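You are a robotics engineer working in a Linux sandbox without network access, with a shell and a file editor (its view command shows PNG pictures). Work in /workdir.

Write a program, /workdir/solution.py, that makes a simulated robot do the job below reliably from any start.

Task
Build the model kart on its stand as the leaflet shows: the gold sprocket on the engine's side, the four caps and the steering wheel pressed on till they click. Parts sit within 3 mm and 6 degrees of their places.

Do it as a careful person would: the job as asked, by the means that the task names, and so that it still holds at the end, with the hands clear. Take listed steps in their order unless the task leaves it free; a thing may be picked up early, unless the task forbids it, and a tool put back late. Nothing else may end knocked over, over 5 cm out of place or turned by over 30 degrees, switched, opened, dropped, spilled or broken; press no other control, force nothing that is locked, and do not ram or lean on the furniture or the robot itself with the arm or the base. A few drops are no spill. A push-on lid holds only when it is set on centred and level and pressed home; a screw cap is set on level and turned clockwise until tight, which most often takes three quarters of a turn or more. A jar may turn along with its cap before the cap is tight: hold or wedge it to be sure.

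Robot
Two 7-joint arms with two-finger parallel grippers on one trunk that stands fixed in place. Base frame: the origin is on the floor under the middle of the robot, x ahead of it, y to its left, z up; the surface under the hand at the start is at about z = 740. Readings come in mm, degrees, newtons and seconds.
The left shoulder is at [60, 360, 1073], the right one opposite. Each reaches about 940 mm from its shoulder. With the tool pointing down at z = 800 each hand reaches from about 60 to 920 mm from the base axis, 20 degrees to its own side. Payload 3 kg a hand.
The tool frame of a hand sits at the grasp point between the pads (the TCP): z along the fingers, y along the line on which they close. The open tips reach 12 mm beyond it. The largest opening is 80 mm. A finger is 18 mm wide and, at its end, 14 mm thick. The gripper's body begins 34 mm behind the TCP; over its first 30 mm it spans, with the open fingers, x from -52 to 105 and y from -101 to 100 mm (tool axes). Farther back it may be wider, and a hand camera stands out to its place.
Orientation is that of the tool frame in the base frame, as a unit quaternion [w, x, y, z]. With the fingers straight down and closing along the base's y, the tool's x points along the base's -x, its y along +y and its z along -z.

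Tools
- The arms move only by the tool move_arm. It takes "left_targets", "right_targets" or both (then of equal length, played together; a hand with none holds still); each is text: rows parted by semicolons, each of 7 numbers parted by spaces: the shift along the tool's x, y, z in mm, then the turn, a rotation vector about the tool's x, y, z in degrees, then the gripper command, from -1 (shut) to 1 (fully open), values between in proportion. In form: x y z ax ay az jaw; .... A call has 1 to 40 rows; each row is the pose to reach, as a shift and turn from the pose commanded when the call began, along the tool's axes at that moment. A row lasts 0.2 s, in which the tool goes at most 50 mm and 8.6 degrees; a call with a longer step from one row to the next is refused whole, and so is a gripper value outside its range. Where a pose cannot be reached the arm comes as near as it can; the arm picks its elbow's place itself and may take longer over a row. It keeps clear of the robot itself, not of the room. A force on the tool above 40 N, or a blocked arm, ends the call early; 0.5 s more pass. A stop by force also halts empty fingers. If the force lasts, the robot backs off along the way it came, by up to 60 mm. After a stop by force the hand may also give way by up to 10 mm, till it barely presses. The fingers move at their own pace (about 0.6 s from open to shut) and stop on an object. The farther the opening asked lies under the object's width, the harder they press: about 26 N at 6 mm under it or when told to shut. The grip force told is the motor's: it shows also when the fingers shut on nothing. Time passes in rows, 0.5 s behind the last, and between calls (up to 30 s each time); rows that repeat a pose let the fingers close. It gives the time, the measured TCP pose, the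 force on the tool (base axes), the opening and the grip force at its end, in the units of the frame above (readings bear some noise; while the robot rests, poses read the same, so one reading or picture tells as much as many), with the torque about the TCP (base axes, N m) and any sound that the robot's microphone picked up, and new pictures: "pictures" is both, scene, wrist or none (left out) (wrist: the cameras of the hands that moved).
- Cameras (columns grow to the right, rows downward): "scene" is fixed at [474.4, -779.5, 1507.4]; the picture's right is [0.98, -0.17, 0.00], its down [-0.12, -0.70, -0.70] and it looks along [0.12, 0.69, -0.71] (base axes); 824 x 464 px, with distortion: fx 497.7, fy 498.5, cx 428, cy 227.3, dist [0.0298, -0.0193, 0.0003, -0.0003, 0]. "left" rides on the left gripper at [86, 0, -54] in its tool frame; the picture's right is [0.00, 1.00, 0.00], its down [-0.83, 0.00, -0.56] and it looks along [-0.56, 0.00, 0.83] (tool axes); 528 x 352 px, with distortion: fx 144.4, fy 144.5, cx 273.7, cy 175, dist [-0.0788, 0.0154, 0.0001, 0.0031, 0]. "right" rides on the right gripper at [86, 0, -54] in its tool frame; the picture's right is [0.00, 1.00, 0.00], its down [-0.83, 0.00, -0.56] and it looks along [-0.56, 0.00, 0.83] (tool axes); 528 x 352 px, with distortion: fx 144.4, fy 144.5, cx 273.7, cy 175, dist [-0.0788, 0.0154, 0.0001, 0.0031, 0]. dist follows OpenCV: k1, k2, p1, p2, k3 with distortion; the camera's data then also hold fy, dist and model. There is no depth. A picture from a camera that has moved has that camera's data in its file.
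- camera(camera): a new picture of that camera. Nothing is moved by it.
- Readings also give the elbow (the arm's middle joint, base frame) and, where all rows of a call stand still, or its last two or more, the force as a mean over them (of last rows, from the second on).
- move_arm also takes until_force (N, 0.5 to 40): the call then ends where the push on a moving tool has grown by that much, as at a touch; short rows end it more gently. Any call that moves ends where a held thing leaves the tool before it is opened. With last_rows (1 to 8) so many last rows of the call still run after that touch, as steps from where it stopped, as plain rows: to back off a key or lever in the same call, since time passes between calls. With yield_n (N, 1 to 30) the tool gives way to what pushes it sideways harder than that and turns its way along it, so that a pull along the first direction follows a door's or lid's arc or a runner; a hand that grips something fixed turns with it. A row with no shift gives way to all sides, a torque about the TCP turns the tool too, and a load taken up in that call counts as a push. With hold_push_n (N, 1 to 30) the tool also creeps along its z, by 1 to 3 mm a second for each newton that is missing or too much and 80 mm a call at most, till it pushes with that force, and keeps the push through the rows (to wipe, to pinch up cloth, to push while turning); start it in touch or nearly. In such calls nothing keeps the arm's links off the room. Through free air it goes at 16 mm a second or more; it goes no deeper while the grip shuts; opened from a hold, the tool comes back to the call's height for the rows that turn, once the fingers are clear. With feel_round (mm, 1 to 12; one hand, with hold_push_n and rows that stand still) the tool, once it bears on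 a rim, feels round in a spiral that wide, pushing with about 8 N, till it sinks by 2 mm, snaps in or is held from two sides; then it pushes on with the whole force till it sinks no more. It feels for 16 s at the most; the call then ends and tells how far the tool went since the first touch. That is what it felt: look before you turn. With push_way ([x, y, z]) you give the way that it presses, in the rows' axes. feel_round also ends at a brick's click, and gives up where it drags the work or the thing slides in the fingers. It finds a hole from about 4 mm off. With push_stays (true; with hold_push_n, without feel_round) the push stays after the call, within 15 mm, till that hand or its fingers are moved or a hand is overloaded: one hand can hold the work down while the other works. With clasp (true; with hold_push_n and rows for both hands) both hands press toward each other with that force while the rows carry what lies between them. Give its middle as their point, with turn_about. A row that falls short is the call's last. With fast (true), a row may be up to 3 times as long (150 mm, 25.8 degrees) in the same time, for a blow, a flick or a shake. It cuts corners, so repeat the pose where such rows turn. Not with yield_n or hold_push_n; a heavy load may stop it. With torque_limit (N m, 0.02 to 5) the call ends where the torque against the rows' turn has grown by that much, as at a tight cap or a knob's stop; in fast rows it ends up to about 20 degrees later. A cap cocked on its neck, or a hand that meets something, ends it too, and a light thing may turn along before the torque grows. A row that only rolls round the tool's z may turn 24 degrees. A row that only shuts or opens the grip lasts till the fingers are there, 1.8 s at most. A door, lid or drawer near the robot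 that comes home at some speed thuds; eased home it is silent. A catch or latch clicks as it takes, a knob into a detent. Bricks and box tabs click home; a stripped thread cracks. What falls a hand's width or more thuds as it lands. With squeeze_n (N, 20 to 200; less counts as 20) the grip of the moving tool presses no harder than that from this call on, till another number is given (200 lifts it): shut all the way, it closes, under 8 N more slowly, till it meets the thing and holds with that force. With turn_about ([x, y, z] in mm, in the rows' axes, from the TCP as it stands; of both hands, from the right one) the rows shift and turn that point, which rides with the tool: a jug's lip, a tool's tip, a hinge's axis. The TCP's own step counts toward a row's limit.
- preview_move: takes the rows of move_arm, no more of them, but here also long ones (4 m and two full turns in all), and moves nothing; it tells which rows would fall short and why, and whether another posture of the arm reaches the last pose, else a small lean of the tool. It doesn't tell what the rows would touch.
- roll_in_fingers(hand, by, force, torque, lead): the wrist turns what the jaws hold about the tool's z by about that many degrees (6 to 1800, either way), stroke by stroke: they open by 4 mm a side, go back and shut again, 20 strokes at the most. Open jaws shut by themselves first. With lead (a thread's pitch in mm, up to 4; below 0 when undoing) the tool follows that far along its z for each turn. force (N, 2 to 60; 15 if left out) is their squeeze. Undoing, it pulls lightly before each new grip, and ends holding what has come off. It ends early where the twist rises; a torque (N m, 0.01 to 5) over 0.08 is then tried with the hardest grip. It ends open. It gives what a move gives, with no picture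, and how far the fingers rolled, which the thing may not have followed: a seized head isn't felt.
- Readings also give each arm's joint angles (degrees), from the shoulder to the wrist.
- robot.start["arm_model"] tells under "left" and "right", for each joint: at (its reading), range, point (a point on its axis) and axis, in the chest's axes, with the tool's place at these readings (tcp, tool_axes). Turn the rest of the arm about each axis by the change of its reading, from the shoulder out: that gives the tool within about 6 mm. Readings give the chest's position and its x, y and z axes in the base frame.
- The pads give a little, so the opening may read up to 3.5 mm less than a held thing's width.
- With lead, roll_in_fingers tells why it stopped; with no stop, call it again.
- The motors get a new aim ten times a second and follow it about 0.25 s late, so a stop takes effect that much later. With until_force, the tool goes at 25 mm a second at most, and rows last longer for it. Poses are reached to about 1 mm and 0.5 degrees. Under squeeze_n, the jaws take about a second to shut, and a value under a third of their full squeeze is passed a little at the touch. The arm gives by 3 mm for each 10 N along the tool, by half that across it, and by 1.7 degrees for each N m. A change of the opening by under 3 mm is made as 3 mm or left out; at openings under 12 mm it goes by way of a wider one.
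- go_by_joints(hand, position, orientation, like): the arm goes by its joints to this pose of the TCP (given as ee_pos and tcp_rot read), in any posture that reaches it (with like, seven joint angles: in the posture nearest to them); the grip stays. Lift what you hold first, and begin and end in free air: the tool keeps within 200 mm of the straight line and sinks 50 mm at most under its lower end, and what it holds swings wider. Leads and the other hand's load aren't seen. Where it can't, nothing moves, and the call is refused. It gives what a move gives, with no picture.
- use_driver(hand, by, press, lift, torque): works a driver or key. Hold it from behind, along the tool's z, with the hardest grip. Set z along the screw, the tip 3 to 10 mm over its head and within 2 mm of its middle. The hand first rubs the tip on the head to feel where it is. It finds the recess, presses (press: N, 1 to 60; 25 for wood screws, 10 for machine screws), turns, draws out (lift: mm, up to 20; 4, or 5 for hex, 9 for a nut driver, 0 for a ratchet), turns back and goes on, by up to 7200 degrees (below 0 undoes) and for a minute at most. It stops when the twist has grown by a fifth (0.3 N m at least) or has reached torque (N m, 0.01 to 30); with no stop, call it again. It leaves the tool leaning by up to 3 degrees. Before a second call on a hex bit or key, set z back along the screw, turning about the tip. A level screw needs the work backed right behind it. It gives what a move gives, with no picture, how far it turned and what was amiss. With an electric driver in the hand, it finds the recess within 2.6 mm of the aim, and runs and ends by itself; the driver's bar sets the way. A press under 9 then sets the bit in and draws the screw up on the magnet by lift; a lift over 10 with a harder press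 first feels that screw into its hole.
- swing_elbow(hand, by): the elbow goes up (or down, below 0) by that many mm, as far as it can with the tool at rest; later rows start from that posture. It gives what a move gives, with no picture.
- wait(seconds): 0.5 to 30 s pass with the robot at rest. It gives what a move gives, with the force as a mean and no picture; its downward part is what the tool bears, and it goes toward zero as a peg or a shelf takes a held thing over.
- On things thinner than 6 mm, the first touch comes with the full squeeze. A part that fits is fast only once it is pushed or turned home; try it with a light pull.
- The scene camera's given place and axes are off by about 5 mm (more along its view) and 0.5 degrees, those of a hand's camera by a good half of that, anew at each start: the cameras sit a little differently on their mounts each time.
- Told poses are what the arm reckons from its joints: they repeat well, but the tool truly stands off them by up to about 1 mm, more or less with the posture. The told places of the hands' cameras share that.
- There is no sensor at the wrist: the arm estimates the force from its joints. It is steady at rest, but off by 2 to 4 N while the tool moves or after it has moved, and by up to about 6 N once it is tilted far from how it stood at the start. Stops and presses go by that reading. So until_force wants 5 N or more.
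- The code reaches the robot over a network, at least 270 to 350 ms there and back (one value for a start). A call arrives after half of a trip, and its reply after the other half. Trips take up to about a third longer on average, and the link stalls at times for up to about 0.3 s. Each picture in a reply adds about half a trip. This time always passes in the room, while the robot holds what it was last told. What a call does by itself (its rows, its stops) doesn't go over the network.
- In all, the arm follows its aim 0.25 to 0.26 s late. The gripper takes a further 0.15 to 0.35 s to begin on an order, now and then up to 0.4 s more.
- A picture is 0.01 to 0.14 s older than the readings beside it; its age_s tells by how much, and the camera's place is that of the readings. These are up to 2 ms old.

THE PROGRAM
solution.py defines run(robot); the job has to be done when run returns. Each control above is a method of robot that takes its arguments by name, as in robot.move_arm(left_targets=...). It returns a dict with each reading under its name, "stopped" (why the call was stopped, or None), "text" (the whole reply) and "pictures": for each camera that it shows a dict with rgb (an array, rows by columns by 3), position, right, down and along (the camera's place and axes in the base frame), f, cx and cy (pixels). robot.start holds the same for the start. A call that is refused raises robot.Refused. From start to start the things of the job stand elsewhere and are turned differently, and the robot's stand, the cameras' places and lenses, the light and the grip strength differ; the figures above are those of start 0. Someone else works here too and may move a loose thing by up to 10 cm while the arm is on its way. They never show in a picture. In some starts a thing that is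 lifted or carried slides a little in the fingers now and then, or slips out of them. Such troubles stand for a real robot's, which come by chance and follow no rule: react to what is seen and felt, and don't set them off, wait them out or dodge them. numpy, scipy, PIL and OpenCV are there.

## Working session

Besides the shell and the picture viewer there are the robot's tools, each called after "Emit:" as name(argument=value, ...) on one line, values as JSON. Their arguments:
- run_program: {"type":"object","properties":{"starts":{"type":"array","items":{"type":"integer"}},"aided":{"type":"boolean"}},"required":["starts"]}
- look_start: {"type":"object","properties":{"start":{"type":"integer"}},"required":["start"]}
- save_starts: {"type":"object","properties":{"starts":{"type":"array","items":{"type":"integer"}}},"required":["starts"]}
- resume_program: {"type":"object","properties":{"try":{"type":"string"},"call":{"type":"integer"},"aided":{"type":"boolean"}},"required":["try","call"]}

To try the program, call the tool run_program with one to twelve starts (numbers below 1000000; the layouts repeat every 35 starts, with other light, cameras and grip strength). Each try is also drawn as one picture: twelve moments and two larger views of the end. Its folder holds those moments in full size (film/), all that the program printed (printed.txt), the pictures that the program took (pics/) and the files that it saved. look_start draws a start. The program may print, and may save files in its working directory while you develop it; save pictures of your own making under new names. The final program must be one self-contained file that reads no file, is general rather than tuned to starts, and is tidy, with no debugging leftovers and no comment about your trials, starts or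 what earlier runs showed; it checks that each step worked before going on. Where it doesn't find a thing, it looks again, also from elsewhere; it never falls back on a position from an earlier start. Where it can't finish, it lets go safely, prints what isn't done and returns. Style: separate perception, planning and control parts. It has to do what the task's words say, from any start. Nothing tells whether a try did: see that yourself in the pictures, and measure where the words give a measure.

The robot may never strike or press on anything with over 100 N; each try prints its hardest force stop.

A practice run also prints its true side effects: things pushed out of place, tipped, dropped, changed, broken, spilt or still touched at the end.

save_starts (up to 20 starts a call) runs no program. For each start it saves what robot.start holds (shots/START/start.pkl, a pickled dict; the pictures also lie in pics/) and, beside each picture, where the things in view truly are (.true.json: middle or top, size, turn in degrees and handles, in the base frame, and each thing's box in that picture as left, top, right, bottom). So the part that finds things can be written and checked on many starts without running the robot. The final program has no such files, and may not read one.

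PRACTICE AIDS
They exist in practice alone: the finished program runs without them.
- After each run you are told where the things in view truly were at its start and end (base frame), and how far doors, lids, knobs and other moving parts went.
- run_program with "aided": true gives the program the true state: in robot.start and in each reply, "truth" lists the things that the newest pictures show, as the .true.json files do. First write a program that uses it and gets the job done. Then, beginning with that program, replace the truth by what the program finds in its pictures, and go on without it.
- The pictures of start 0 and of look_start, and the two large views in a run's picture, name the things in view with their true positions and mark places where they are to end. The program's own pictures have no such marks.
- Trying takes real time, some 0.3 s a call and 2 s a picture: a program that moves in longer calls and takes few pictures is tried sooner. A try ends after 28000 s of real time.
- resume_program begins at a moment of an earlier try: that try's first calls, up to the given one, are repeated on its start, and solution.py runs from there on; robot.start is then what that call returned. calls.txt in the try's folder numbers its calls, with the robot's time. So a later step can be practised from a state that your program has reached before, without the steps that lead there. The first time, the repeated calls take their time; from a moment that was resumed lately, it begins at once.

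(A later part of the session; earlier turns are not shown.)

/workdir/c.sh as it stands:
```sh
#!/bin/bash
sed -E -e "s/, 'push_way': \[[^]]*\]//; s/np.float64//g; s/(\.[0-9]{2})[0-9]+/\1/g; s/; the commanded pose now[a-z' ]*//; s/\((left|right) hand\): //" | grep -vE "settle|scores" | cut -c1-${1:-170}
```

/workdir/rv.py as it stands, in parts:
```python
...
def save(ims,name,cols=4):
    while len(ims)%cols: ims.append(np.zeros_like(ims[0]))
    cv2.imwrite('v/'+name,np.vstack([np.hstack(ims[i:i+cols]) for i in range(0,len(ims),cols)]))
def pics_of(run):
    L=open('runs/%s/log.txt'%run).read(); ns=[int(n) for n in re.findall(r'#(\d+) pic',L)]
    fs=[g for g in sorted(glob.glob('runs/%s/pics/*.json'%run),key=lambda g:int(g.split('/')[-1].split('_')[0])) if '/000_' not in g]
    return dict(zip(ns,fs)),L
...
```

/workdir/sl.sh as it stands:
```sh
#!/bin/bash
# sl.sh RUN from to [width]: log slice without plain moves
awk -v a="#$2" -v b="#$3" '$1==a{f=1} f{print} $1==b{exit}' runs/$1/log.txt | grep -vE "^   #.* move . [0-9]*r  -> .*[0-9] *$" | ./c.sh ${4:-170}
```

```bash
cd /workdir && cat src/64_grips.py src/66_planner.py
```

```text
# ======================================================================================
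# Planning: grips
# ======================================================================================

WIDEST_GRIP, NARROWEST_OPENING, FULL_OPENING = 74.0, 13.0, 80.0
HANDING_SPARE = 20.0
JAW_FRAMES = {"x": turn(y=90), "y": turn(x=90), "z": np.eye(4)}


class Grips:
    """The ways to take a kind of part: tool poses in its frame, with their widths and costs.

    A square grip has both pads flat on the part; the others only serve to move or turn it.
    """

    def __init__(self, kind):
        self.kind = kind
        found = []
        for axis, spots in kind.holds.items():
            found += [self._across(JAW_FRAMES[axis] @ turn(*angle * turn(y=kind.lean)[:3, 2]), spots, True) for angle in kind.flats]
            if kind.long_way is not None and not kind.long_way["xyz".index(axis)]:
                found += [self._across(JAW_FRAMES[axis] @ turn(*angle * kind.long_way), None, False)
                          for angle in (-36, -26, -18, -10, 10, 18, 26, 36, 45)]
        found += [([tool], [width], [2.0], [False]) for tool, width in kind.makeshifts]
        tools, self.widths, self.costs, self.square = (np.concatenate(column * 2) for column in zip(*found))
        tools[len(tools) // 2:] = tools[len(tools) // 2:] @ turn(z=180)
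        self.tools = tools

    def _across(self, laid, spots, square):
        """Grips that close along the z axis when the part is laid so."""
        shape = self.kind.shape
        corners = carry(laid, shape.corners)[:, :2]
        low, high = np.floor(corners.min(0)) - 22, corners.max(0) + 22
        cells = np.stack(np.meshgrid(*map(np.arange, low, high), indexing="ij"), axis=-1)
        faces = [tops(shape, flip @ laid, cells.reshape(-1, 2) * [1, flip[1, 1]]).reshape(cells.shape[:2]).clip(-999)
                 for flip in (np.eye(4), turn(x=180).round())]
        if spots is None:
            steps = np.maximum(2.5, np.ptp(corners, axis=0) / 22) if square else np.ptp(corners, axis=0) / 11
            steps[np.argmin(steps)] = steps.min() if square else 1.5
            ticks = [np.arange(-count, count + 1) * step for step, count in zip(steps, (np.ptp(corners, axis=0) / 2 + 4) // steps)]
            middles = np.array(list(itertools.product(*ticks))) + carry(laid, shape.centre * (np.abs(shape.centre) > 0.5))[:2]
        else:
            middles = carry(laid, spots)[:, :2]
        ticks = np.arange(-10, 11, 2.0)
        pad = np.array(list(itertools.product(ticks, ticks)))
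        ring = np.abs(pad).max(1)
        natural = laid[:3, :3] @ turn(y=self.kind.lean)[:3, 2]
        first = np.degrees(np.arctan2(natural[1], natural[0])) if square else 0
        found = []
        for angle in first + np.arange(0, 360, 7.5 if square else 22.5):
            spun = turn(z=angle)
            rows, columns = np.rint(middles[:, None] + pad @ spun[:2, :2].T - low).astype(int).transpose(2, 0, 1)
            under = np.array([face[rows, columns] for face in faces])
            inner, reached, outer = (under[..., ring <= size].max(2) for size in (6, 8, 10))
            touch = (under > reached[..., None] - 0.7) & (ring <= 8)
            contacts = touch @ pad / touch.sum(2, keepdims=True)
            widths, area = reached.sum(0), 4.0 * (touch.all(0).sum(1) if square else touch.sum(2).min(0))
            good = ((widths > 4) & (widths < WIDEST_GRIP) & (area >= 20) & ((reached - inner).max(0) < 0.7)
                    & ((outer - reached).max(0) < 1.2) & (np.linalg.norm(contacts[0] - contacts[1], axis=1) < 0.45 * widths))
            tools = np.tile(spun @ frame(axes=[[0, 0, -1], [-1, 0, 0], [0, 1, 0]]) @ shift(z=-PAD_MIDDLE), (good.sum(), 1, 1))
            tools[:, :3, 3] += np.c_[middles, (reached[0] - reached[1]) / 2][good]
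            lever = np.linalg.norm(middles - carry(laid, shape.centre)[:2], axis=1)
            costs = 1.5 * np.maximum(0, 1 - area / 160) + 0.012 * lever + (0 if square else 1.5)
            costs += 1.5 * (self.kind.lean != 0 and (angle - first) % 90 > 1)
            found.append((inverse(laid) @ tools, widths[good], costs[good], np.full(good.sum(), square)))
        return [np.concatenate(column) for column in zip(*found)]


@functools.cache
def grips_of(kind):
    return Grips(kind)


class Hold:
    """The one grip that a hand has on a part."""

    def __init__(self, kind, in_hand, width):
        self.kind, self.tools, self.widths = kind, inverse(in_hand)[None], np.array([width])
        self.costs, self.square = np.zeros(1), np.ones(1, bool)


def hands_fit(grips, first, second):
    """Whether two open hands keep clear of each other at these grips."""
    one, other = (carry(grips.tools[grip], hand_probes(grips.widths[grip] + HANDING_SPARE)[::2]) for grip in (first, second))
    return cKDTree(one).query(other, distance_upper_bound=20)[0].min() > 18


def on_level(shape, pose, level=0.0):
    """The pose, moved up or down till the shape's lowest point is at a level."""
    return shift(z=level - carry(pose, shape.corners)[:, 2].min()) @ pose


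def twins_of(kind, pose, leeway=()):
    """The poses that are as good as this one, and what each costs; leeway lists turns by which it may lean."""
    twins = kind.nearest_twin(pose, np.eye(4)) @ kind.symmetries[::max(1, len(kind.symmetries) // 24)]
    leaning = [on_level(kind.shape, turn(*sign * np.array(lean)), kind.shape.low[2]) for lean in leeway for sign in (-1, 1)]
    poses = np.concatenate([twins, *(twins @ lean for lean in leaning)])
    return poses, 1.5 * (np.arange(len(poses)) >= len(twins))


def from_above(grips, twins):
    """For each pose of a part and each grip: whether the hand would come from above."""
    ups = twins[:, 2, :3]
    return (ups @ grips.tools[:, :3, 2].T < -0.55) & (np.abs(ups @ grips.tools[:, :3, 1].T) < 0.52)


def crowding(margins):
    return np.where(margins > 0, 4 / np.clip(margins, 0.5, 6) ** 1.5, np.inf)


class Stations:
    """Tool poses at which some of the grips can take or leave a part that lies at a given pose."""

    def __init__(self, grips, allowed, pose, bare, leeway, spares, arms):
        """bare: the terrain without the part. spares: by how much the jaws may open wider than the part."""
        self.terrain = terrain = bare.with_body(grips.kind.shape, pose)
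        self.count = len(grips.tools)
        twins, twin_costs = twins_of(grips.kind, pose, leeway)
        twin, grip = np.nonzero(from_above(grips, twins) & allowed)
        tools = twins[twin] @ grips.tools[grip]
        rows = np.flatnonzero(np.any([arm.may_reach(tools) for arm in arms], axis=0))
        rows = rows[terrain.margin(tools[rows], PALM_PROBES[::12]) >= 0]
        best, openings = np.full(len(tools), -1.0), np.zeros(len(tools))
        closing = np.zeros(len(tools))
        closing[rows] = bare.margin(tools[rows], finger_probes(grips.widths[grip[rows]] + 3, 3))
        for extra in spares:
            rows = rows[(best[rows] < 4) & (best[rows] < closing[rows]) & (closing[rows] > 0)]
            tried = np.clip(grips.widths[grip[rows]] + extra, NARROWEST_OPENING, FULL_OPENING)
            margins = np.minimum(terrain.margin(tools[rows], finger_probes(tried, 3)), closing[rows])
            better = margins > best[rows]
            best[rows[better]], openings[rows[better]] = margins[better], tried[better]
        rows = best > 0
        self.grips, self.tools, self.openings, self.poses = grip[rows], tools[rows], openings[rows], twins[twin[rows]]
        leans = np.degrees(np.arccos(-self.tools[:, 2, 2].clip(-1, 1)))
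        self.leaning = 0.8 * (leans / 40) ** 2 + 3 * self.tools[:, 2, 1] ** 2 + twin_costs[twin[rows]]
        self.rough = self.by_grip(np.arange(rows.sum()), self.leaning + crowding(best[rows]))
        self.exact = np.full(rows.sum(), np.nan)

    def by_grip(self, rows, costs):
        """The least of the costs for each grip."""
        least = np.full(self.count, np.inf)
        np.minimum.at(least, self.grips[rows], costs)
        return least

    def checked(self, numbers):
        """The rows of these grips that pass a closer check of clearance, and their costs."""
        rows = np.flatnonzero(np.isin(self.grips, numbers))
        new = rows[np.isnan(self.exact[rows])]
        margins = np.minimum(self.terrain.margin(self.tools[new], finger_probes(self.openings[new])),
                             self.terrain.margin(self.tools[new], PALM_PROBES) - 1)
        self.exact[new] = self.leaning[new] + crowding(margins)
        rows = rows[np.isfinite(self.exact[rows])]
        return rows, self.exact[rows]


# ======================================================================================
# Planning: carrying a part from where it lies to where it belongs
# ======================================================================================

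WRIST_RADIUS, HEADROOM, EASY_COST = 66.0, 18.0, 4.5
ROOMY, SNUG = (14, 8, 22, 5, 30), (7, 4, 11, 16)
MEETING_POINT, HAND_OVER_COST = (520, 0, 980), 4.0


class Stop:
    """One end of a carry: the hand, its pose and opening, and the part's pose."""

    def __init__(self, hand, tool, opening, pose):
        self.hand, self.tool, self.opening, self.pose = hand, tool, opening, pose

    @classmethod
    def among(cls, hand, stations, rows, costs):
        """The cheapest of some stations."""
        row = rows[np.argmin(costs)]
        return cls(hand, stations.tools[row], stations.openings[row], stations.poses[row])


class Carry:
    """Taking a part at one stop and leaving it at another.

    final: that is its place on the kart. onward: the carry of the other hand, which takes it over there.
    """

    def __init__(self, pick, put, width, cost=0.0, final=False, onward=None):
        self.pick, self.put, self.width = pick, put, width
        self.cost, self.final, self.onward = cost, final, onward


def cheapest(carries):
    return min((one for one in carries if one is not None), key=lambda one: one.cost, default=None)


class Planner:
    """Plans for the world as it is, with one loose part taken to be free to move."""

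    def __init__(self, world, kinematics, part=None, shunned=(), bodies=None):
        """shunned: tool poses that have not worked. bodies: what is taken to be in the way, if not all the rest."""
        self.world, self.kinematics, self.part, self.shunned = world, kinematics, part, shunned
        self.bodies = bodies or world.bodies(part)
        self.room = self._room(self.bodies)

    def _room(self, bodies):
        return Terrain(self.world.ground, bodies, self.world.ground.pose[:2, 3], (500, 760), 4.0, (12,))

    def free_space(self):
        """For each cell of the room, how far it is from things and from the kart as it will be."""
        room = self._room(self.bodies + [(kind.shape, self.world.chassis @ place) for kind, place in self.world.open_places()])
        return ndimage.distance_transform_edt(room.layers[0] < self.world.ground.mat + 5.5).ravel() * room.step

    def stations(self, grips, allowed, pose, leeway=(), spares=ROOMY):
        shape = grips.kind.shape
        half, ground = round(130 + 0.5 * shape.radius), self.world.ground.under(carry(pose, shape.corners))
        bare = Terrain(ground, self.bodies, carry(pose, shape.centre), (half, half))
        return Stations(grips, allowed, pose, bare, leeway, spares, self.kinematics.values())

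    def effort(self, hand, tools):
        """How awkward tool poses are for an arm; infinite where it can't get there."""
        arm, costs = self.kinematics[hand], np.full(len(tools), np.inf)
        rows = np.flatnonzero(arm.may_reach(tools))
        if len(rows):
            joints, awkward = arm.solve(tools[rows])
            wrists = arm.wrists(joints)
            clear = wrists[:, 2] - WRIST_RADIUS > self.room.layers[0].ravel()[self.room.cells(wrists)]
            across = np.maximum(0, -SIDE[hand] * tools[rows, 1, 3] - 100) / 250
            costs[rows] = np.where(clear, 1.5 * awkward + across, np.inf)
        return costs

    def aversion(self, tools):
        """What it costs that tool poses are like the shunned ones."""
        costs = np.zeros(len(tools))
        for tool in self.shunned if len(tools) else ():
            apart = inverse(tool) @ tools
            costs += 2 * np.exp(-(apart[:, :3, 3] ** 2).sum(1) / 8 ** 2 - (rotvec(apart) ** 2).sum(1) / 25 ** 2)
        return costs

    def _costs(self, hand, stations, numbers):
        """The usable rows of these grips with their costs for an arm, which also has to lift its hand there."""
        rows, costs = stations.checked(numbers)
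        costs = costs + self.effort(hand, stations.tools[rows])
        rows, costs = rows[np.isfinite(costs)], costs[np.isfinite(costs)]
        return rows, costs + self.aversion(stations.tools[rows]) + 0.3 * self.effort(hand, shift(z=60) @ stations.tools[rows])

    def transfer(self, grips, source, target, final):
        """The best carry between two sets of stations, or None."""
        rough = grips.costs + source.rough + target.rough
        order, best = np.argsort(rough)[:min(np.isfinite(rough).sum(), 3000)], None
        size = 200 // min(24, len(grips.kind.symmetries)) + 10
        for first in range(0, len(order), size):
            numbers = order[first:first + size]
            if best is not None and best.cost < rough[numbers[0]] + 0.6:
                break
            for hand in HANDS:
                ends = [(stations, *self._costs(hand, stations, numbers)) for stations in (source, target)]
                total = grips.costs + sum(stations.by_grip(rows, costs) for stations, rows, costs in ends)
                grip = np.argmin(total)
                if np.isfinite(total[grip]):
                    stops = [Stop.among(hand, stations, rows, np.where(stations.grips[rows] == grip, costs, np.inf))
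                             for stations, rows, costs in ends]
                    best = cheapest([best, Carry(*stops, grips.widths[grip], total[grip], final)])
        return best

    def direct(self, pose, goal):
        """The best carry of the part from a pose right to its place."""
        kind, grips = self.part.kind, grips_of(self.part.kind)
        allowed = grips.square & from_above(grips, twins_of(kind, pose)[0]).any(0)
        target = self.stations(grips, allowed, goal, [] if kind.long_way is None else [6 * kind.long_way], SNUG)
        return self.transfer(grips, self.stations(grips, np.isfinite(target.rough), pose), target, True)

    def release(self, hand, hold, pose, leeway=()):
        """The stop at which a hand can leave what it holds at a pose, or None."""
        stations = self.stations(hold, True, pose, leeway, SNUG)
        rows, costs = self._costs(hand, stations, [0])
        return Stop.among(hand, stations, rows, costs) if np.isfinite(costs).any() else None

    def free_poses(self, kind, rest, count):
        """Poses for a part in a given rest on free spots of the mat, roomy ones near the chassis first."""
        ground = self.world.ground
        cells = ground_cells(ground, ground.pose[:2, 3], BOARD_HALF[::-1], 15)
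        yaws = turns_about(np.outer(np.arange(0, 360, 30), UP)) @ shift(*-carry(rest, kind.shape.centre)[:2]) @ rest
        poses = np.tile(yaws, (len(cells), 1, 1, 1))
        poses[..., :3, 3] += cells[:, None]
        poses = poses.reshape(-1, 4, 4)
        points = carry(poses, thinned(looks_of(kind).hull, 10))
        space = self.free_space[self.room.cells(points)].min(1)
        scores = np.minimum(space, 40) - 0.05 * np.linalg.norm(poses[:, :3, 3] - ground.pose[:3, 3] + [80, 0, 0], axis=1)
        usable = (space > 0) & (ground.beyond_edge(points).max(1) < -12)
        return distinct(kind, poses[usable], scores[usable], count, 60, 50)

    def set_down(self, grips, source, rest, then=None, leeway=()):
        """The best carry to a free spot, or None. then: plans the carry that has to follow from there."""
        found = []
        for number, pose in enumerate(self.free_poses(grips.kind, rest, 12)):
            target = self.stations(grips, np.isfinite(source.rough), pose, leeway)
            if len(found) == 3 or (number > 2 and len(target.grips) == 0):
                break
            first = self.transfer(grips, source, target, False)
            second = then(pose) if first is not None and then is not None else None
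            if first is not None and (then is None or second is not None):
                first.cost += 0 if second is None else second.cost
                found.append(first)
        return cheapest(found)

    def next_carry(self, goal):
        """The next carry that brings the part nearer to its place, or None."""
        kind, pose = self.part.kind, self.part.pose
        best = self.direct(pose, goal)
        if best is not None and best.cost < EASY_COST:
            return best
        grips = grips_of(kind)
        source = self.stations(grips, True, pose)
        detour = self.set_upright(grips, source, goal)
        if kind.long_way is not None and not self.part.upright and (detour is None or detour.cost > 2 * EASY_COST):
            detour = cheapest([detour, self.hand_over(grips, source)])
        if best is not None and (detour is None or best.cost < detour.cost + 1):
            return best
        return detour or self.turn_over(grips, source) or self.tumble(grips, source)

    def out_of_the_way(self):
        """A carry that brings the part to any free spot, or None."""
        grips = grips_of(self.part.kind)
        source = self.stations(grips, True, self.part.pose)
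        return self.set_down(grips, source, looks_of(grips.kind).rests[0]) or self.turn_over(grips, source)

    def set_upright(self, grips, source, goal):
        """As set_down, onto the part's foot; if need be it is left leaning, to rock onto it."""
        looks, then = looks_of(grips.kind), functools.partial(self.direct, goal=goal)
        best = self.set_down(grips, source, looks.rests[0], then)
        if best is None or best.cost > EASY_COST + 2:
            angle = min(25, 0.5 * looks.steadiness(looks.rests[0]))
            best = cheapest([best, self.set_down(grips, source, looks.rests[0], then, angle * np.eye(3)[:2])])
        return best

    def ways_down(self, hand, hold):
        """Stops at which a hand can leave what it holds on the mat: on its foot first, at last just as it is held."""
        shape, rests = hold.kind.shape, looks_of(hold.kind).rests
        as_held = [turn(y=lean) @ DOWN @ inverse(hold.tools[0]) for lean in (0, -30, 30)]
        for rest in [*rests, *(on_level(shape, pose) for pose in as_held)]:
            if from_above(hold, twins_of(hold.kind, rest)[0]).any():
                stops = filter(None, (self.release(hand, hold, pose) for pose in self.free_poses(hold.kind, rest, 16)))
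                yield from sorted(itertools.islice(stops, 6), key=lambda stop: self.effort(hand, stop.tool[None])[0])[:2]

    def hand_over(self, grips, source):
        """The best carry of a long part to where the other hand can take it so as to stand it on its foot, or None."""
        kind, found = grips.kind, []
        uprights = self.free_poses(kind, looks_of(kind).rests[0], 3)
        takes = grips.costs + np.min([self.stations(grips, grips.square, pose).rough for pose in uprights], axis=0)
        spots, leans = (grips.tools[:, :3, 3] - kind.shape.centre) @ kind.long_way, -grips.tools[:, :3, 2] @ kind.long_way
        for end, hand in itertools.product((1, -1), HANDS):
            firsts, seconds = (np.argsort(np.where((side * spots > 20) & (side * leans > 0.4), costs, np.inf))[:30]
                               for side, costs in ((end, grips.costs + source.rough), (-end, takes)))
            rows, costs = self._costs(hand, source, firsts)
            gives = grips.costs + source.by_grip(rows, costs)
            pairs = sorted(itertools.product(firsts, seconds), key=lambda pair: gives[pair[0]] + takes[pair[1]])
            pairs = (pair for pair in pairs[:150] if np.isfinite(gives[pair[0]] + takes[pair[1]]) and hands_fit(grips, *pair))
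            for first, second in itertools.islice(pairs, 4):
                put, taken, cost = self.meeting(grips, hand, first, second, end * kind.long_way)
                pick = Stop.among(hand, source, rows, np.where(source.grips[rows] == first, costs, np.inf))
                found += [Carry(pick, put, grips.widths[first], HAND_OVER_COST + gives[first] + takes[second] + cost,
                                onward=Carry(taken, None, grips.widths[second]))] * int(np.isfinite(cost))
        return cheapest(found)

    def meeting(self, grips, hand, first, second, toward):
        """The stops in the air for two grips, the first by the given hand at the given end of the part; their cost.

        Each hand comes from its own side, and none points upward, which would bring its wrist down to the table.
        """
        other, = set(HANDS) - {hand}
        laid = turn(x=-90 * SIDE[hand]) @ levelled(toward) @ shift(*-grips.kind.shape.centre)
        ways = np.array(list(itertools.product((0, 45, -45, 75, -75), range(0, 360, 15))))
        poses = shift(*MEETING_POINT) @ np.array([turn(z=yaw) @ turn(y=roll) for yaw, roll in ways]) @ laid
        givers, takers = poses @ grips.tools[first], poses @ grips.tools[second]
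        costs = np.abs(ways[:, 0]) / 90 + self.aversion(givers)
        for arm, tools in ((hand, givers), (other, takers)):
            costs += np.where((tools[:, 2, 2] < 0.1) & (SIDE[arm] * tools[:, 1, 2] < -0.35), 1 + tools[:, 2, 2], np.inf)
        rows = np.flatnonzero(np.isfinite(costs))
        for arm, tools in ((hand, givers), (other, takers), (other, takers @ shift(z=-60))):
            costs[rows] += self.effort(arm, tools[rows])
        best = np.argmin(costs)
        return (Stop(hand, givers[best], grips.widths[first] + HANDING_SPARE, poses[best]),
                Stop(other, takers[best], grips.widths[second] + HANDING_SPARE, poses[best]), 0.5 * costs[best])

    def turn_over(self, grips, source):
        """As set_down, for a part that can't be stood on its foot from where it is.

        It goes to a spot from where it can, lying as it does; or else onto another of its sides.
        """
        kind, looks = grips.kind, looks_of(grips.kind)
        alike = np.array([(rest @ kind.symmetries)[:, 2, :3].dot(self.part.pose[2, :3]).max() for rest in looks.rests])
        best = self.set_down(grips, source, looks.rests[np.argmax(alike)],
                             lambda pose: self.set_down(grips, self.stations(grips, True, pose), looks.rests[0]))
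        for rest in sorted(looks.rests[alike < 0.9], key=lambda rest: tilt_of(kind.nearest_twin(rest, np.eye(4)))):
            if best is None and looks.steadiness(rest) > 10:
                best = self.set_down(grips, source, rest)
        return best

    def tumble(self, grips, source):
        """As set_down, when nothing else helps: the part is let go just over the mat, as upright as can be."""
        kind = grips.kind
        leans = np.arange(0, tilt_of(kind.nearest_twin(self.part.pose, np.eye(4))) - 25, 15)
        for lean, drop, way in itertools.product(leans, (8, 20), range(0, 360, 45)):
            pose = turn(x=lean) @ turn(z=way)
            if (lean or not way) and (from_above(grips, twins_of(kind, pose)[0]) & np.isfinite(source.rough)).any():
                if best := self.set_down(grips, source, on_level(kind.shape, pose, drop)):
                    return best
        return None


def route(kinematics, room, start, joints, goal, probes):
    """Waypoints that lead up, across and down to the goal, and keep the probes clear of things in the room."""
    last = kinematics.solve([goal])[0][0]
    middle = kinematics.forward((last + joints)[None] / 2)[0][0]
    middle[:3, 3] = (start[:3, 3] + goal[:3, 3]) / 2
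    across = np.array([start, middle, goal] if abs(last[6] - joints[6]) > 90 else [start, goal])
    routes = []
    for back in (0, 50, 100):
        way = np.array([across[0], *(shift(-back) @ across), across[-1]] if back else across)
        while room is not None and (lift := room.lift(carry(np.array(in_steps([way[0], *way], 12, 5)), probes))) > -HEADROOM:
            way[:, 2, 3] = np.maximum(way[:, 2, 3], way[:, 2, 3].min() + lift + HEADROOM + 3)
        routes.append((way[:, 2, 3].min() + 0.5 * back, [*way, goal]))
    return min(routes, key=lambda way: way[0])[1]
```

```bash
cd /workdir && ./sl.sh 037_start188 452 480 260
```

```text
   #452 pic r
confirm [0.2 0.1 0.1 | 0.2 -0.4 -0.7] 0.35 [-0.0 -0.0 -0.0 | 0.0 -0.0 -0.2] 0.43 at 615.2 -261.2 775.4 yaw -0 tilt 0 TRUE olumn [0.8 0.2 0.6] yaw 0.0 tilt 0
   #453 t938 move r 9r {'until_force': 7.0} -> [608.6, -260.4, 786.4] F[0.1, 0.3, 1.1] w24.1  
reach True [0.7 -0.4 0.1 | -0.0 0.3 -0.1]
grip 10.1 10.40
   #455 t941 move r 5r {'until_force': 14.0} -> [607.8, -261.3, 802.8] F[0.3, 0.1, 0.6] w10.4  
   #457 pic r
in hand [0.2 -0.1 -0.1 | -1.2 1.0 0.1] 0.94 at 614.2 -261.7 814.6 yaw -0 tilt 1 TRUE olumn [ 0.8 -0.3  0.4] yaw 0.0 tilt 1
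   #459 pic r
in hand [0.1 0.2 -0.6 | 0.8 1.5 -0.0] 0.9 at 694.9 -85.9 843.2 yaw -90 tilt 2 TRUE olumn [ 1.1 -0.1 -0.2] yaw -90.0 tilt 2
   #460 t950 move r 11r {'until_force': 10.5} -> [694.5, -78.3, 814.1] F[0.0, -0.7, 0.0] w10.4  
   #461 pic r
in hand [0.4 0.1 0.1 | 0.6 -0.1 -0.0] 0.8 at 694.5 -86.0 803.2 yaw -90 tilt 1 TRUE olumn [ 0.5 -0.   0.8] yaw -90.0 tilt 2
chassis [0.5 0.7 0.2 | 0.1 0.2 -0.1] 0.54 2266
aim [-0.4 0.0 10.6 | 0.7 -0.2 0.0]
   #462 t952 move r 2r {'until_force': 7.0} -> [694.9, -79.0, 813.6] F[-1.1, -0.5, 0.1] w10.4  
   #463 t956 move r 17r {'until_force': 7.0} -> [695.1, -78.4, 805.0] F[-0.6, -1.2, 0.5] w10.4 row 14 TOUCH
down [-0.2  0.   1.1]
   #466 pic r
inspect steering column 1 [0.0 -0.0 0.1 | -0.5 -3.1 -179.2] 0.26 False at 695.7 -86.5 792.8 yaw 91 tilt 2
   #468 pic r
   #470 pic r
inspect steering column 2 [-0.0 0.0 0.2 | -2.1 -0.3 179.7] 0.51 False at 694.8 -85.8 792.9 yaw 90 tilt 1
   #472 pic r
   #474 pic r
   #477 pic l
   #479 pic l
chassis [-0.2 0.3 0.1 | -0.1 -0.0 -0.2] 0.53 7907
inspect seat 4 [0.1 -0.6 0.7 | 0.3 0.2 -0.2] 1.06 True at 694.0 -30.4 795.9 yaw -90 tilt 0 TRUE  seat [1.  0.4 1.1] yaw -90.0 tilt 0
inspect radiator 4 [0.6 -0.2 0.9 | 0.4 -0.3 -0.8] 0.91 True at 735.3 -32.1 793.9 yaw -91 tilt 0 TRUE iator [ 0.7  0.1 -0.9] yaw -90.0 tilt 0
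inspect engine 4 [-0.6 0.8 1.6 | 1.1 -0.3 1.7] 0.8 True at 655.1 -29.6 792.9 yaw -88 tilt 1 TRUE ngine [-0.1 -1.4 -2.9] yaw -89.0 tilt 0
inspect fuel tank 4 [-0.0 -0.1 -0.2 | -0.7 -1.1 -0.0] 0.88 True at 694.5 -118.2 782.2 yaw -90 tilt 1 TRUE  tank [ 0.5 -0.8  1.8] yaw 90.0 tilt 0
inspect silencer 4 [1.0 0.3 0.3 | -0.6 -1.7 0.0] 0.8 True at 695.3 44.0 783.2 yaw -90 tilt 2 TRUE encer [ 0.7 -0.   0.8] yaw 90.0 tilt 0
```

```bash
cd /workdir && export OMP_NUM_THREADS=1 OPENBLAS_NUM_THREADS=1 && grep -n "#46[2-9] \|#47[0-4] " runs/037_start188/log.txt | cut -c1-220; python - <<'E'
from rv import *
P,L=pics_of('037_start188')
ims=[cv2.imread(P[n][:-4]+'png') for n in (461,466,468,470)]
ims=[cv2.resize(i,None,fx=1.5,fy=1.5,interpolation=cv2.INTER_CUBIC) for i in ims]
save(ims,'a.png',2)
E
```

```text
845:   #462 t952 move r 2r {'until_force': 7.0} -> [694.9, -79.0, 813.6] F[-1.1, -0.5, 0.1] w10.4  
846:   #463 t956 move r 17r {'until_force': 7.0} -> [695.1, -78.4, 805.0] F[-0.6, -1.2, 0.5] w10.4 row 14 (right hand): TOUCH; the commanded pose now lies on the row's l 
848:   #464 t957 move r 1r  -> [695.0, -78.3, 804.9] F[-0.5, -0.9, 0.0] w21.2  
849:   #465 t959 move r 4r  -> [695.4, -78.8, 830.1] F[-0.1, -0.6, -0.2] w21.2  
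850:   #466 pic r
853:   #467 t963 move r 15r  -> [660.3, -26.6, 863.0] F[1.4, 0.4, 0.5] w80.0  
854:   #468 pic r
856:   #469 t966 move r 4r  -> [660.7, -146.0, 863.1] F[-0.2, 0.4, 0.3] w80.0  
857:   #470 pic r
860:   #471 t968 move r 3r  -> [659.1, -211.8, 881.4] F[-0.3, -0.2, 0.1] w80.0  
861:   #472 pic r
863:   #473 t970 move r 5r  -> [660.5, -58.5, 882.0] F[-0.2, 1.3, 0.9] w80.0  
864:   #474 pic r
```

View /workdir/v/a.png

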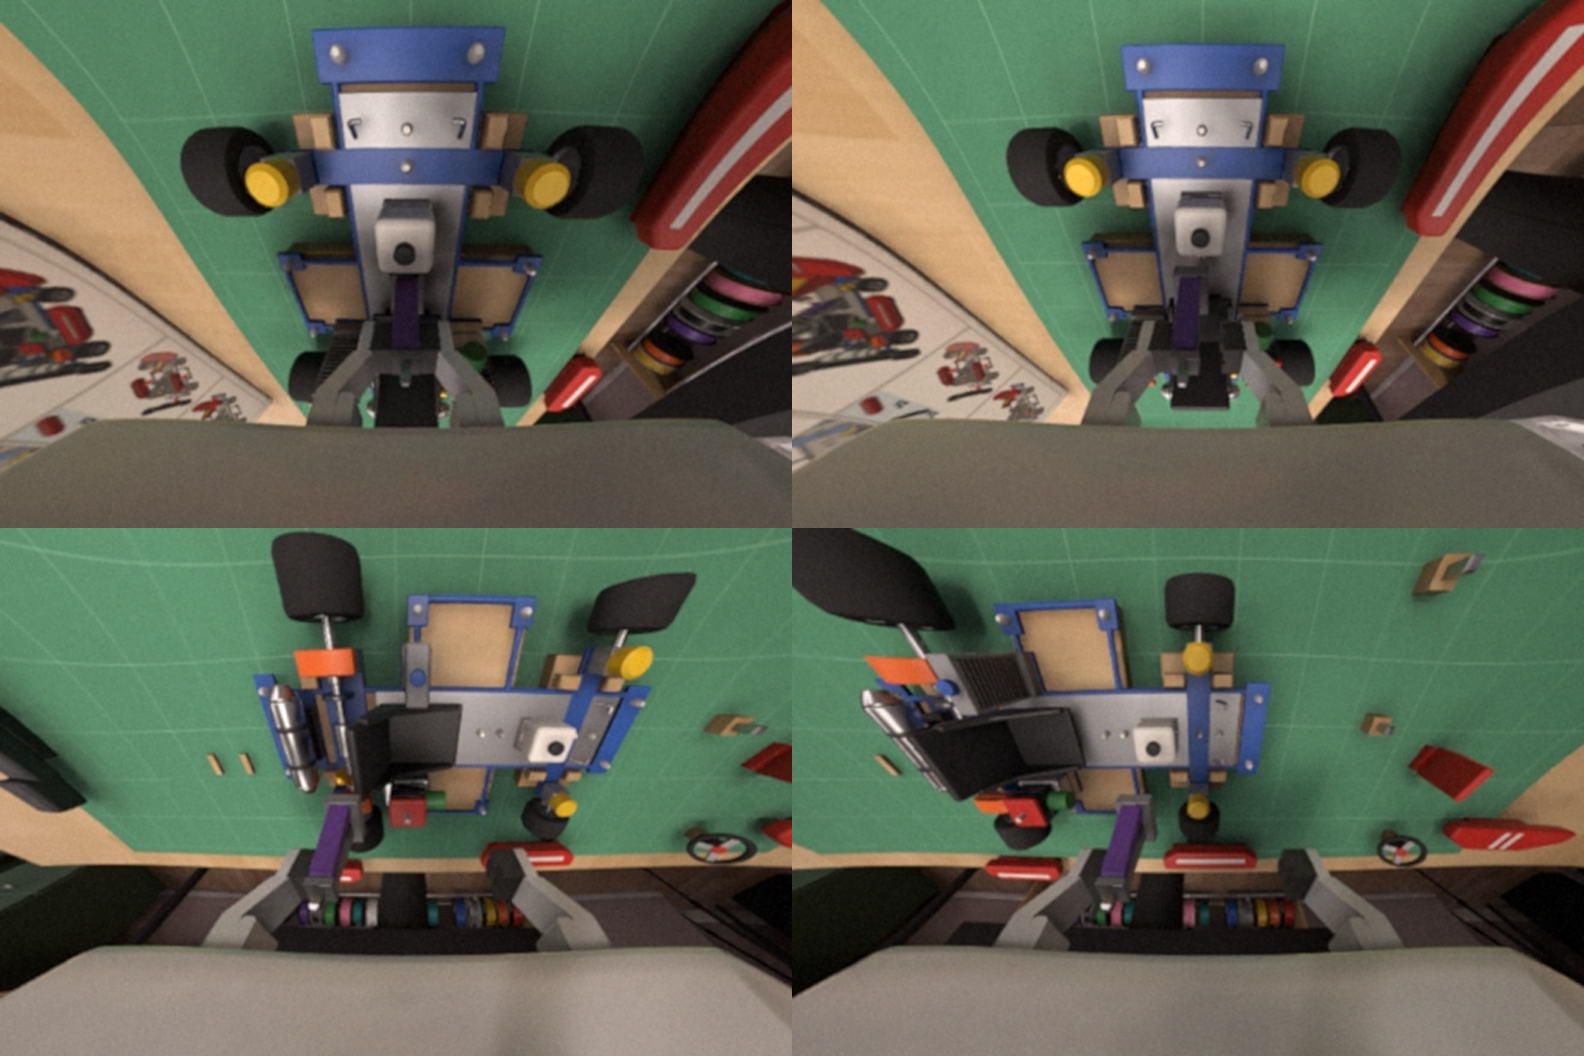

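```bash
cd /workdir && export OMP_NUM_THREADS=1 OPENBLAS_NUM_THREADS=1 && python - <<'E'
from rv import *
P,L=pics_of('037_start188')
ns=[n for n in P if n>=457][:16]
print(ns,[P[n].split('_')[-1][0] for n in ns])
ims=[]
for n in ns[:12]:
    i=cv2.imread(P[n][:-4]+'png')[150:300,160:340]
    i=(255*(i/255.)**0.6).astype(np.uint8)
    i=cv2.resize(i,None,fx=2.2,fy=2.2,interpolation=cv2.INTER_CUBIC); cv2.putText(i,str(n),(5,20),0,0.7,(255,255,255),2); ims.append(i)
save(ims,'a.png',4)
E
grep -n "COLUMN" -A7 src/25_parts.py | head -40; grep -n "def column\|column" src/20_kit.py; sed -n '/def steering_column/,/^$/p' src/20_kit.py
```

```text
[457, 459, 461, 466, 468, 470, 472, 474, 477, 479, 482, 484, 486, 488, 491, 493] ['r', 'r', 'r', 'r', 'r', 'r', 'r', 'r', 'l', 'l', 'r', 'r', 'r', 'r', 'l', 'l']
81:COLUMN = Kind("steering column", steering_column(), [shift(20, 0)], plain=0.62)
82:STEERING_WHEEL = Kind("steering wheel", steering_wheel(), [shift(16, 0, 45.5)], clicks=True, sits_on=COLUMN,
83-                      raised=10, holds={"y": [(-2.5, 0, 17.2)]}, lean=-27.8, flats=(-12, 12),
84-                      makeshifts=all_round([STEERING_FACE @ turn(z=angle) for angle in range(0, 180, 15)], [(0, 0, 0)], 42.3)
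85-                      + all_round([np.eye(4), turn(z=90)], [(0, 0, z) for z in (-3, 0, 3)], 11.8))
86-NOSE = Kind("nose cone", nose_cone(), [shift(119, 0)], plain=0.7)
87-PANEL = Kind("number panel", number_panel(), [shift(88, 0)])
88-BUMPER = Kind("rear bumper", rear_bumper(), [shift(-134, 0)], HALF_TURN, plain=0.7)
89-POD = Kind("side pod", side_pod(), [shift(-3, 70), shift(-3, -70) @ turn(z=180)], plain=0.7)
--
91:               COLUMN, STEERING_WHEEL, NOSE, PANEL, BUMPER, POD]
92-SEARCH_ORDER = [AXLE, BUMPER, NOSE, POD, PANEL, SEAT, ENGINE, TANK, WHEEL, STEERING_WHEEL,
93:                COLUMN, SILENCER, RADIATOR, KINGPIN_CAP, AXLE_CAP]
94-
95-CHASSIS = Kind("chassis", chassis() + stand(), [])
96-LEAFLET = Kind("leaflet", leaflet(), [])
97-HOLDERS, FINGER, PALM = Shape(holders() + pedals()), Shape(finger()), Shape(palm(), skin_step=5)
98-BOARD_MIDDLE, BOARD_HALF = np.array([4.0, 0.0]), np.array([420.0, 165.0])
99-DECK_OVER_MAT, MAT_OVER_TABLE, TABLE_GUESS = 17.0, 10.0, 740.0
100-
78:def steering_column():
def steering_column():
    return [box(GREY, 13.9, 8.9, (0, 7.6)),
            box(GREY, (-9, 1), 5, (7.6, 43), 1.4),
            box(GREY, (-9.9, 1.9), 5.9, (42, 45.5)),
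            box(STEEL, (-6, -2), 2, (45.5, 52.5)),
            prism(PURPLE, "y", 5.2, [(7.6, 8.6), (12.5, 8.6), (2, 41), (-1, 41)], 1.2)]
```

View /workdir/v/a.png

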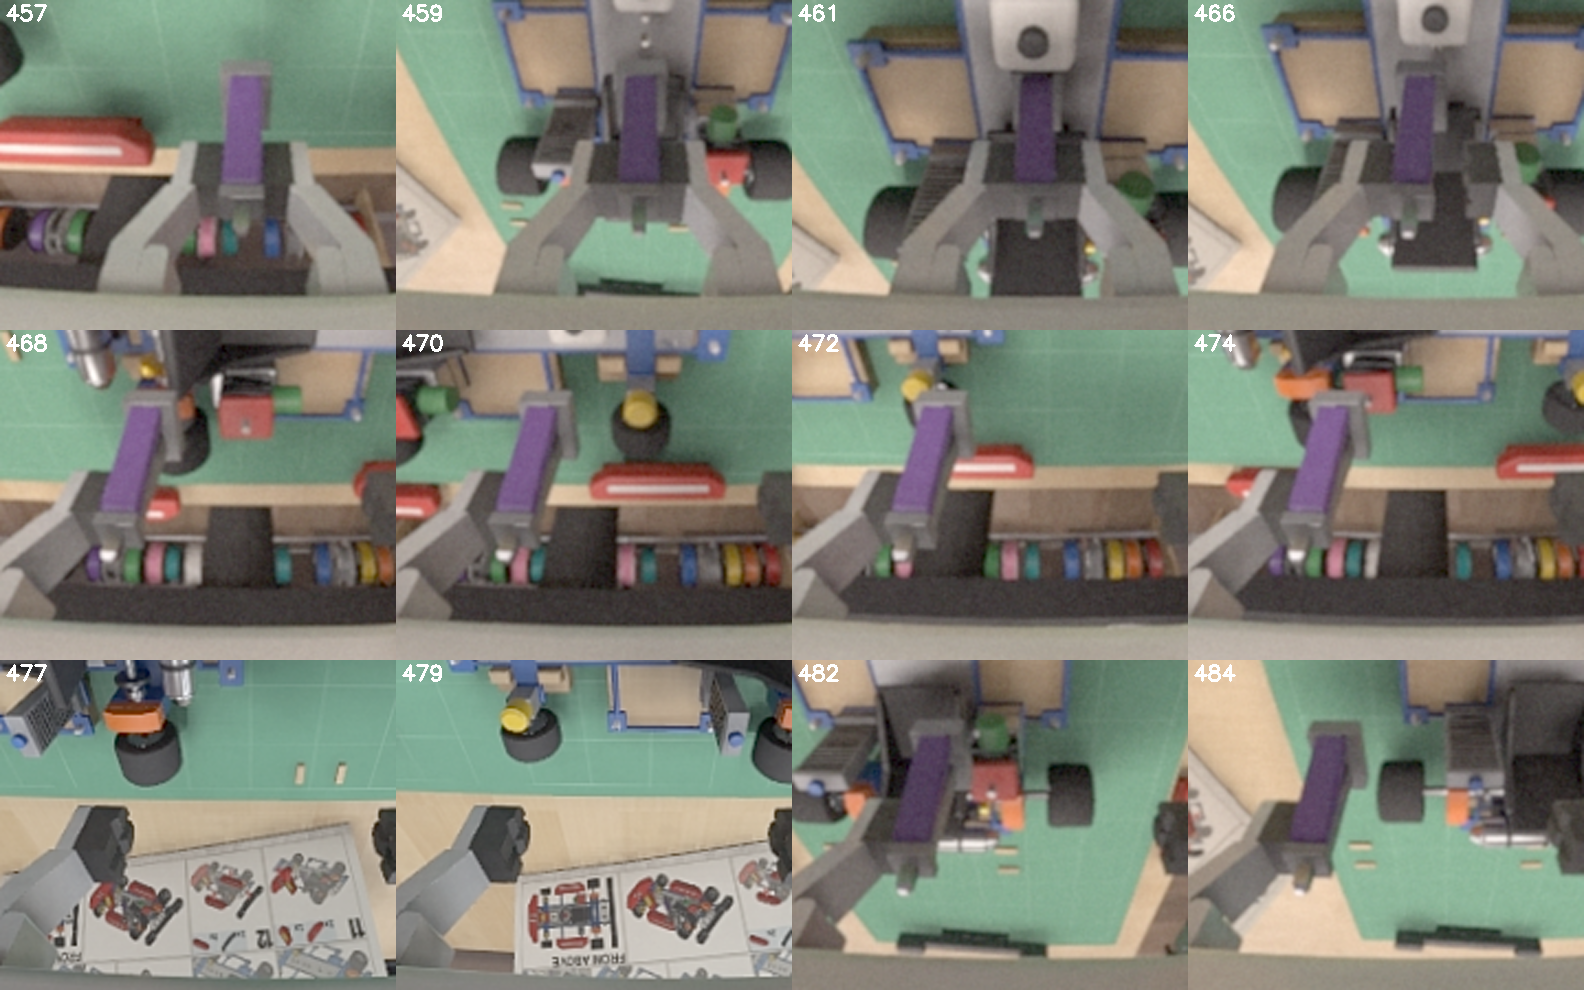

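```bash
cd /workdir && grep -h "^plan steering column" runs/03[0-7]*/log.txt runs/02[89]*/log.txt | grep -v None | grep "True," | sed -E 's/.*\[([^]]*)\][^[]*$/\1/' | awk '{printf "%.1f %.1f | %.0f %.0f %.0f\n",$1,$3,$5,$6,$7}' | sort | uniq -c | sort -rn | head -30; sed -n '/^def finger/,/^$/p' src/20_kit.py; grep -n "PAD_MIDDLE" src/*.py | head; cat src/62_terrain.py | sed -n 60,107p
```

```text
     16 0.0 29.6 | -180 -0 0
     12 0.0 29.7 | -180 -0 0
      6 -0.4 29.6 | -180 -0 -12
      5 -0.0 29.6 | -180 -0 0
      3 7.5 29.6 | -180 -0 0
      3 2.5 29.7 | -180 -0 0
      3 0.4 29.6 | 0 -172 -0
      3 -3.4 32.0 | -178 -0 -24
      2 7.9 29.6 | -180 -0 12
      2 5.0 29.6 | -180 -0 0
      2 1.3 29.4 | 0 -158 -0
      2 -3.4 29.5 | -178 -0 -24
      1 7.5 29.7 | -180 -0 0
      1 7.5 24.6 | -180 -0 0
      1 7.5 22.1 | -180 -0 0
      1 5.9 29.5 | 0 -165 -0
      1 5.0 37.1 | -180 -0 0
      1 5.0 29.7 | -180 -0 0
      1 5.0 22.1 | -180 -0 0
      1 2.5 37.2 | -180 -0 0
      1 2.5 29.6 | -180 -0 0
      1 0.0 37.1 | -180 -0 0
      1 -7.5 37.2 | -180 -0 0
      1 -4.1 29.5 | 0 -165 -0
      1 -2.5 29.7 | -180 -0 0
      1 -2.5 29.6 | -180 -0 0
      1 -0.9 29.5 | -178 -0 -24
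      1 -0.0 29.7 | -180 -0 0
def finger():
    """In the tool's axes, from the middle of its pad's face."""
    return [box(BLACK, 8, (0, 9.8), (-4.8, 11.6)),
            prism(WHITE, "x", 8, [(9.8, 11.5), (14.7, 11.3), (15, -5.3), (9.8, -5.3)]),
            prism(WHITE, "x", 9.6, [(9.8, -4.8), (15.2, -5.3), (26.2, -21.6), (17.6, -22.8)]),
            prism(WHITE, "x", 9.3, [(13, -22), (26.1, -22), (26.4, -40), (11, -40)])]

src/25_parts.py:56:    return [(laid @ shift(*spot) @ turn(y=lean) @ shift(z=-PAD_MIDDLE), width)
src/25_parts.py:60:PAD_MIDDLE, HALF_TURN = 3.4, [turn(z=180)]
src/50_world.py:26:    pose, pad = tool @ in_hand, carry(tool, PAD_MIDDLE * UP)
src/64_grips.py:60:            tools = np.tile(spun @ frame(axes=[[0, 0, -1], [-1, 0, 0], [0, 1, 0]]) @ shift(z=-PAD_MIDDLE), (good.sum(), 1, 1))

    def cells(self, points):
        size = self.layers.shape[1:]
        rows, columns = (np.clip((points[..., k] - self.corner[k]) / self.step + 0.5, 0, size[k] - 1).astype(np.int32)
                         for k in (0, 1))
        return rows * size[1] + columns

    def lift(self, points):
        """How far points have to rise to keep the widest margin."""
        return (self.layers[-1].ravel()[self.cells(points)] - points[..., 2]).max()

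    def margin(self, poses, probes):
        """For each pose the widest margin that its probes keep; -1 where they touch something."""
        widest = np.full(len(poses), -1.0)
        for first in range(0, len(poses), 300):
            rows = np.arange(first, min(first + 300, len(poses)))
            points = carry(poses[rows], probes if probes.ndim == 2 else probes[rows])
            cells, levels = self.cells(points), points[..., 2]
            for margin, layer in zip(self.margins, self.layers):
                clear = (layer.ravel()[cells] < levels).all(1)
                rows, cells, levels = rows[clear], cells[clear], levels[clear]
                widest[rows] = margin
        return widest

    def _raise(self, heights, bodies):
        for shape, pose in bodies:
            corners = (carry(pose, shape.corners)[:, :2] - self.corner) / self.step
            window = tuple(slice(max(0, int(low)), max(0, int(high) + 2)) for low, high in zip(corners.min(0), corners.max(0)))
            if heights[window].size:
                own = tops(shape.solid, pose, self.grid[window].reshape(-1, 2)).reshape(heights[window].shape)
                heights[window] = np.maximum(heights[window], own)
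        discs = [cv2.getStructuringElement(cv2.MORPH_ELLIPSE, (2 * round(margin / self.step) + 1,) * 2) for margin in self.margins]
        self.plain = heights
        self.layers = np.array([cv2.dilate(heights, disc) + 0.6 + 0.3 * margin for disc, margin in zip(discs, self.margins)],
                               np.float32)

    def with_body(self, shape, pose):
        terrain = copy.copy(self)
        terrain._raise(self.plain.copy(), [(shape, pose)])
        return terrain

    def height(self, points):
        return self.plain.ravel()[self.cells(points)]

    def clearance(self, points):
        return np.maximum(points[..., 2] - self.height(points), -3)
```

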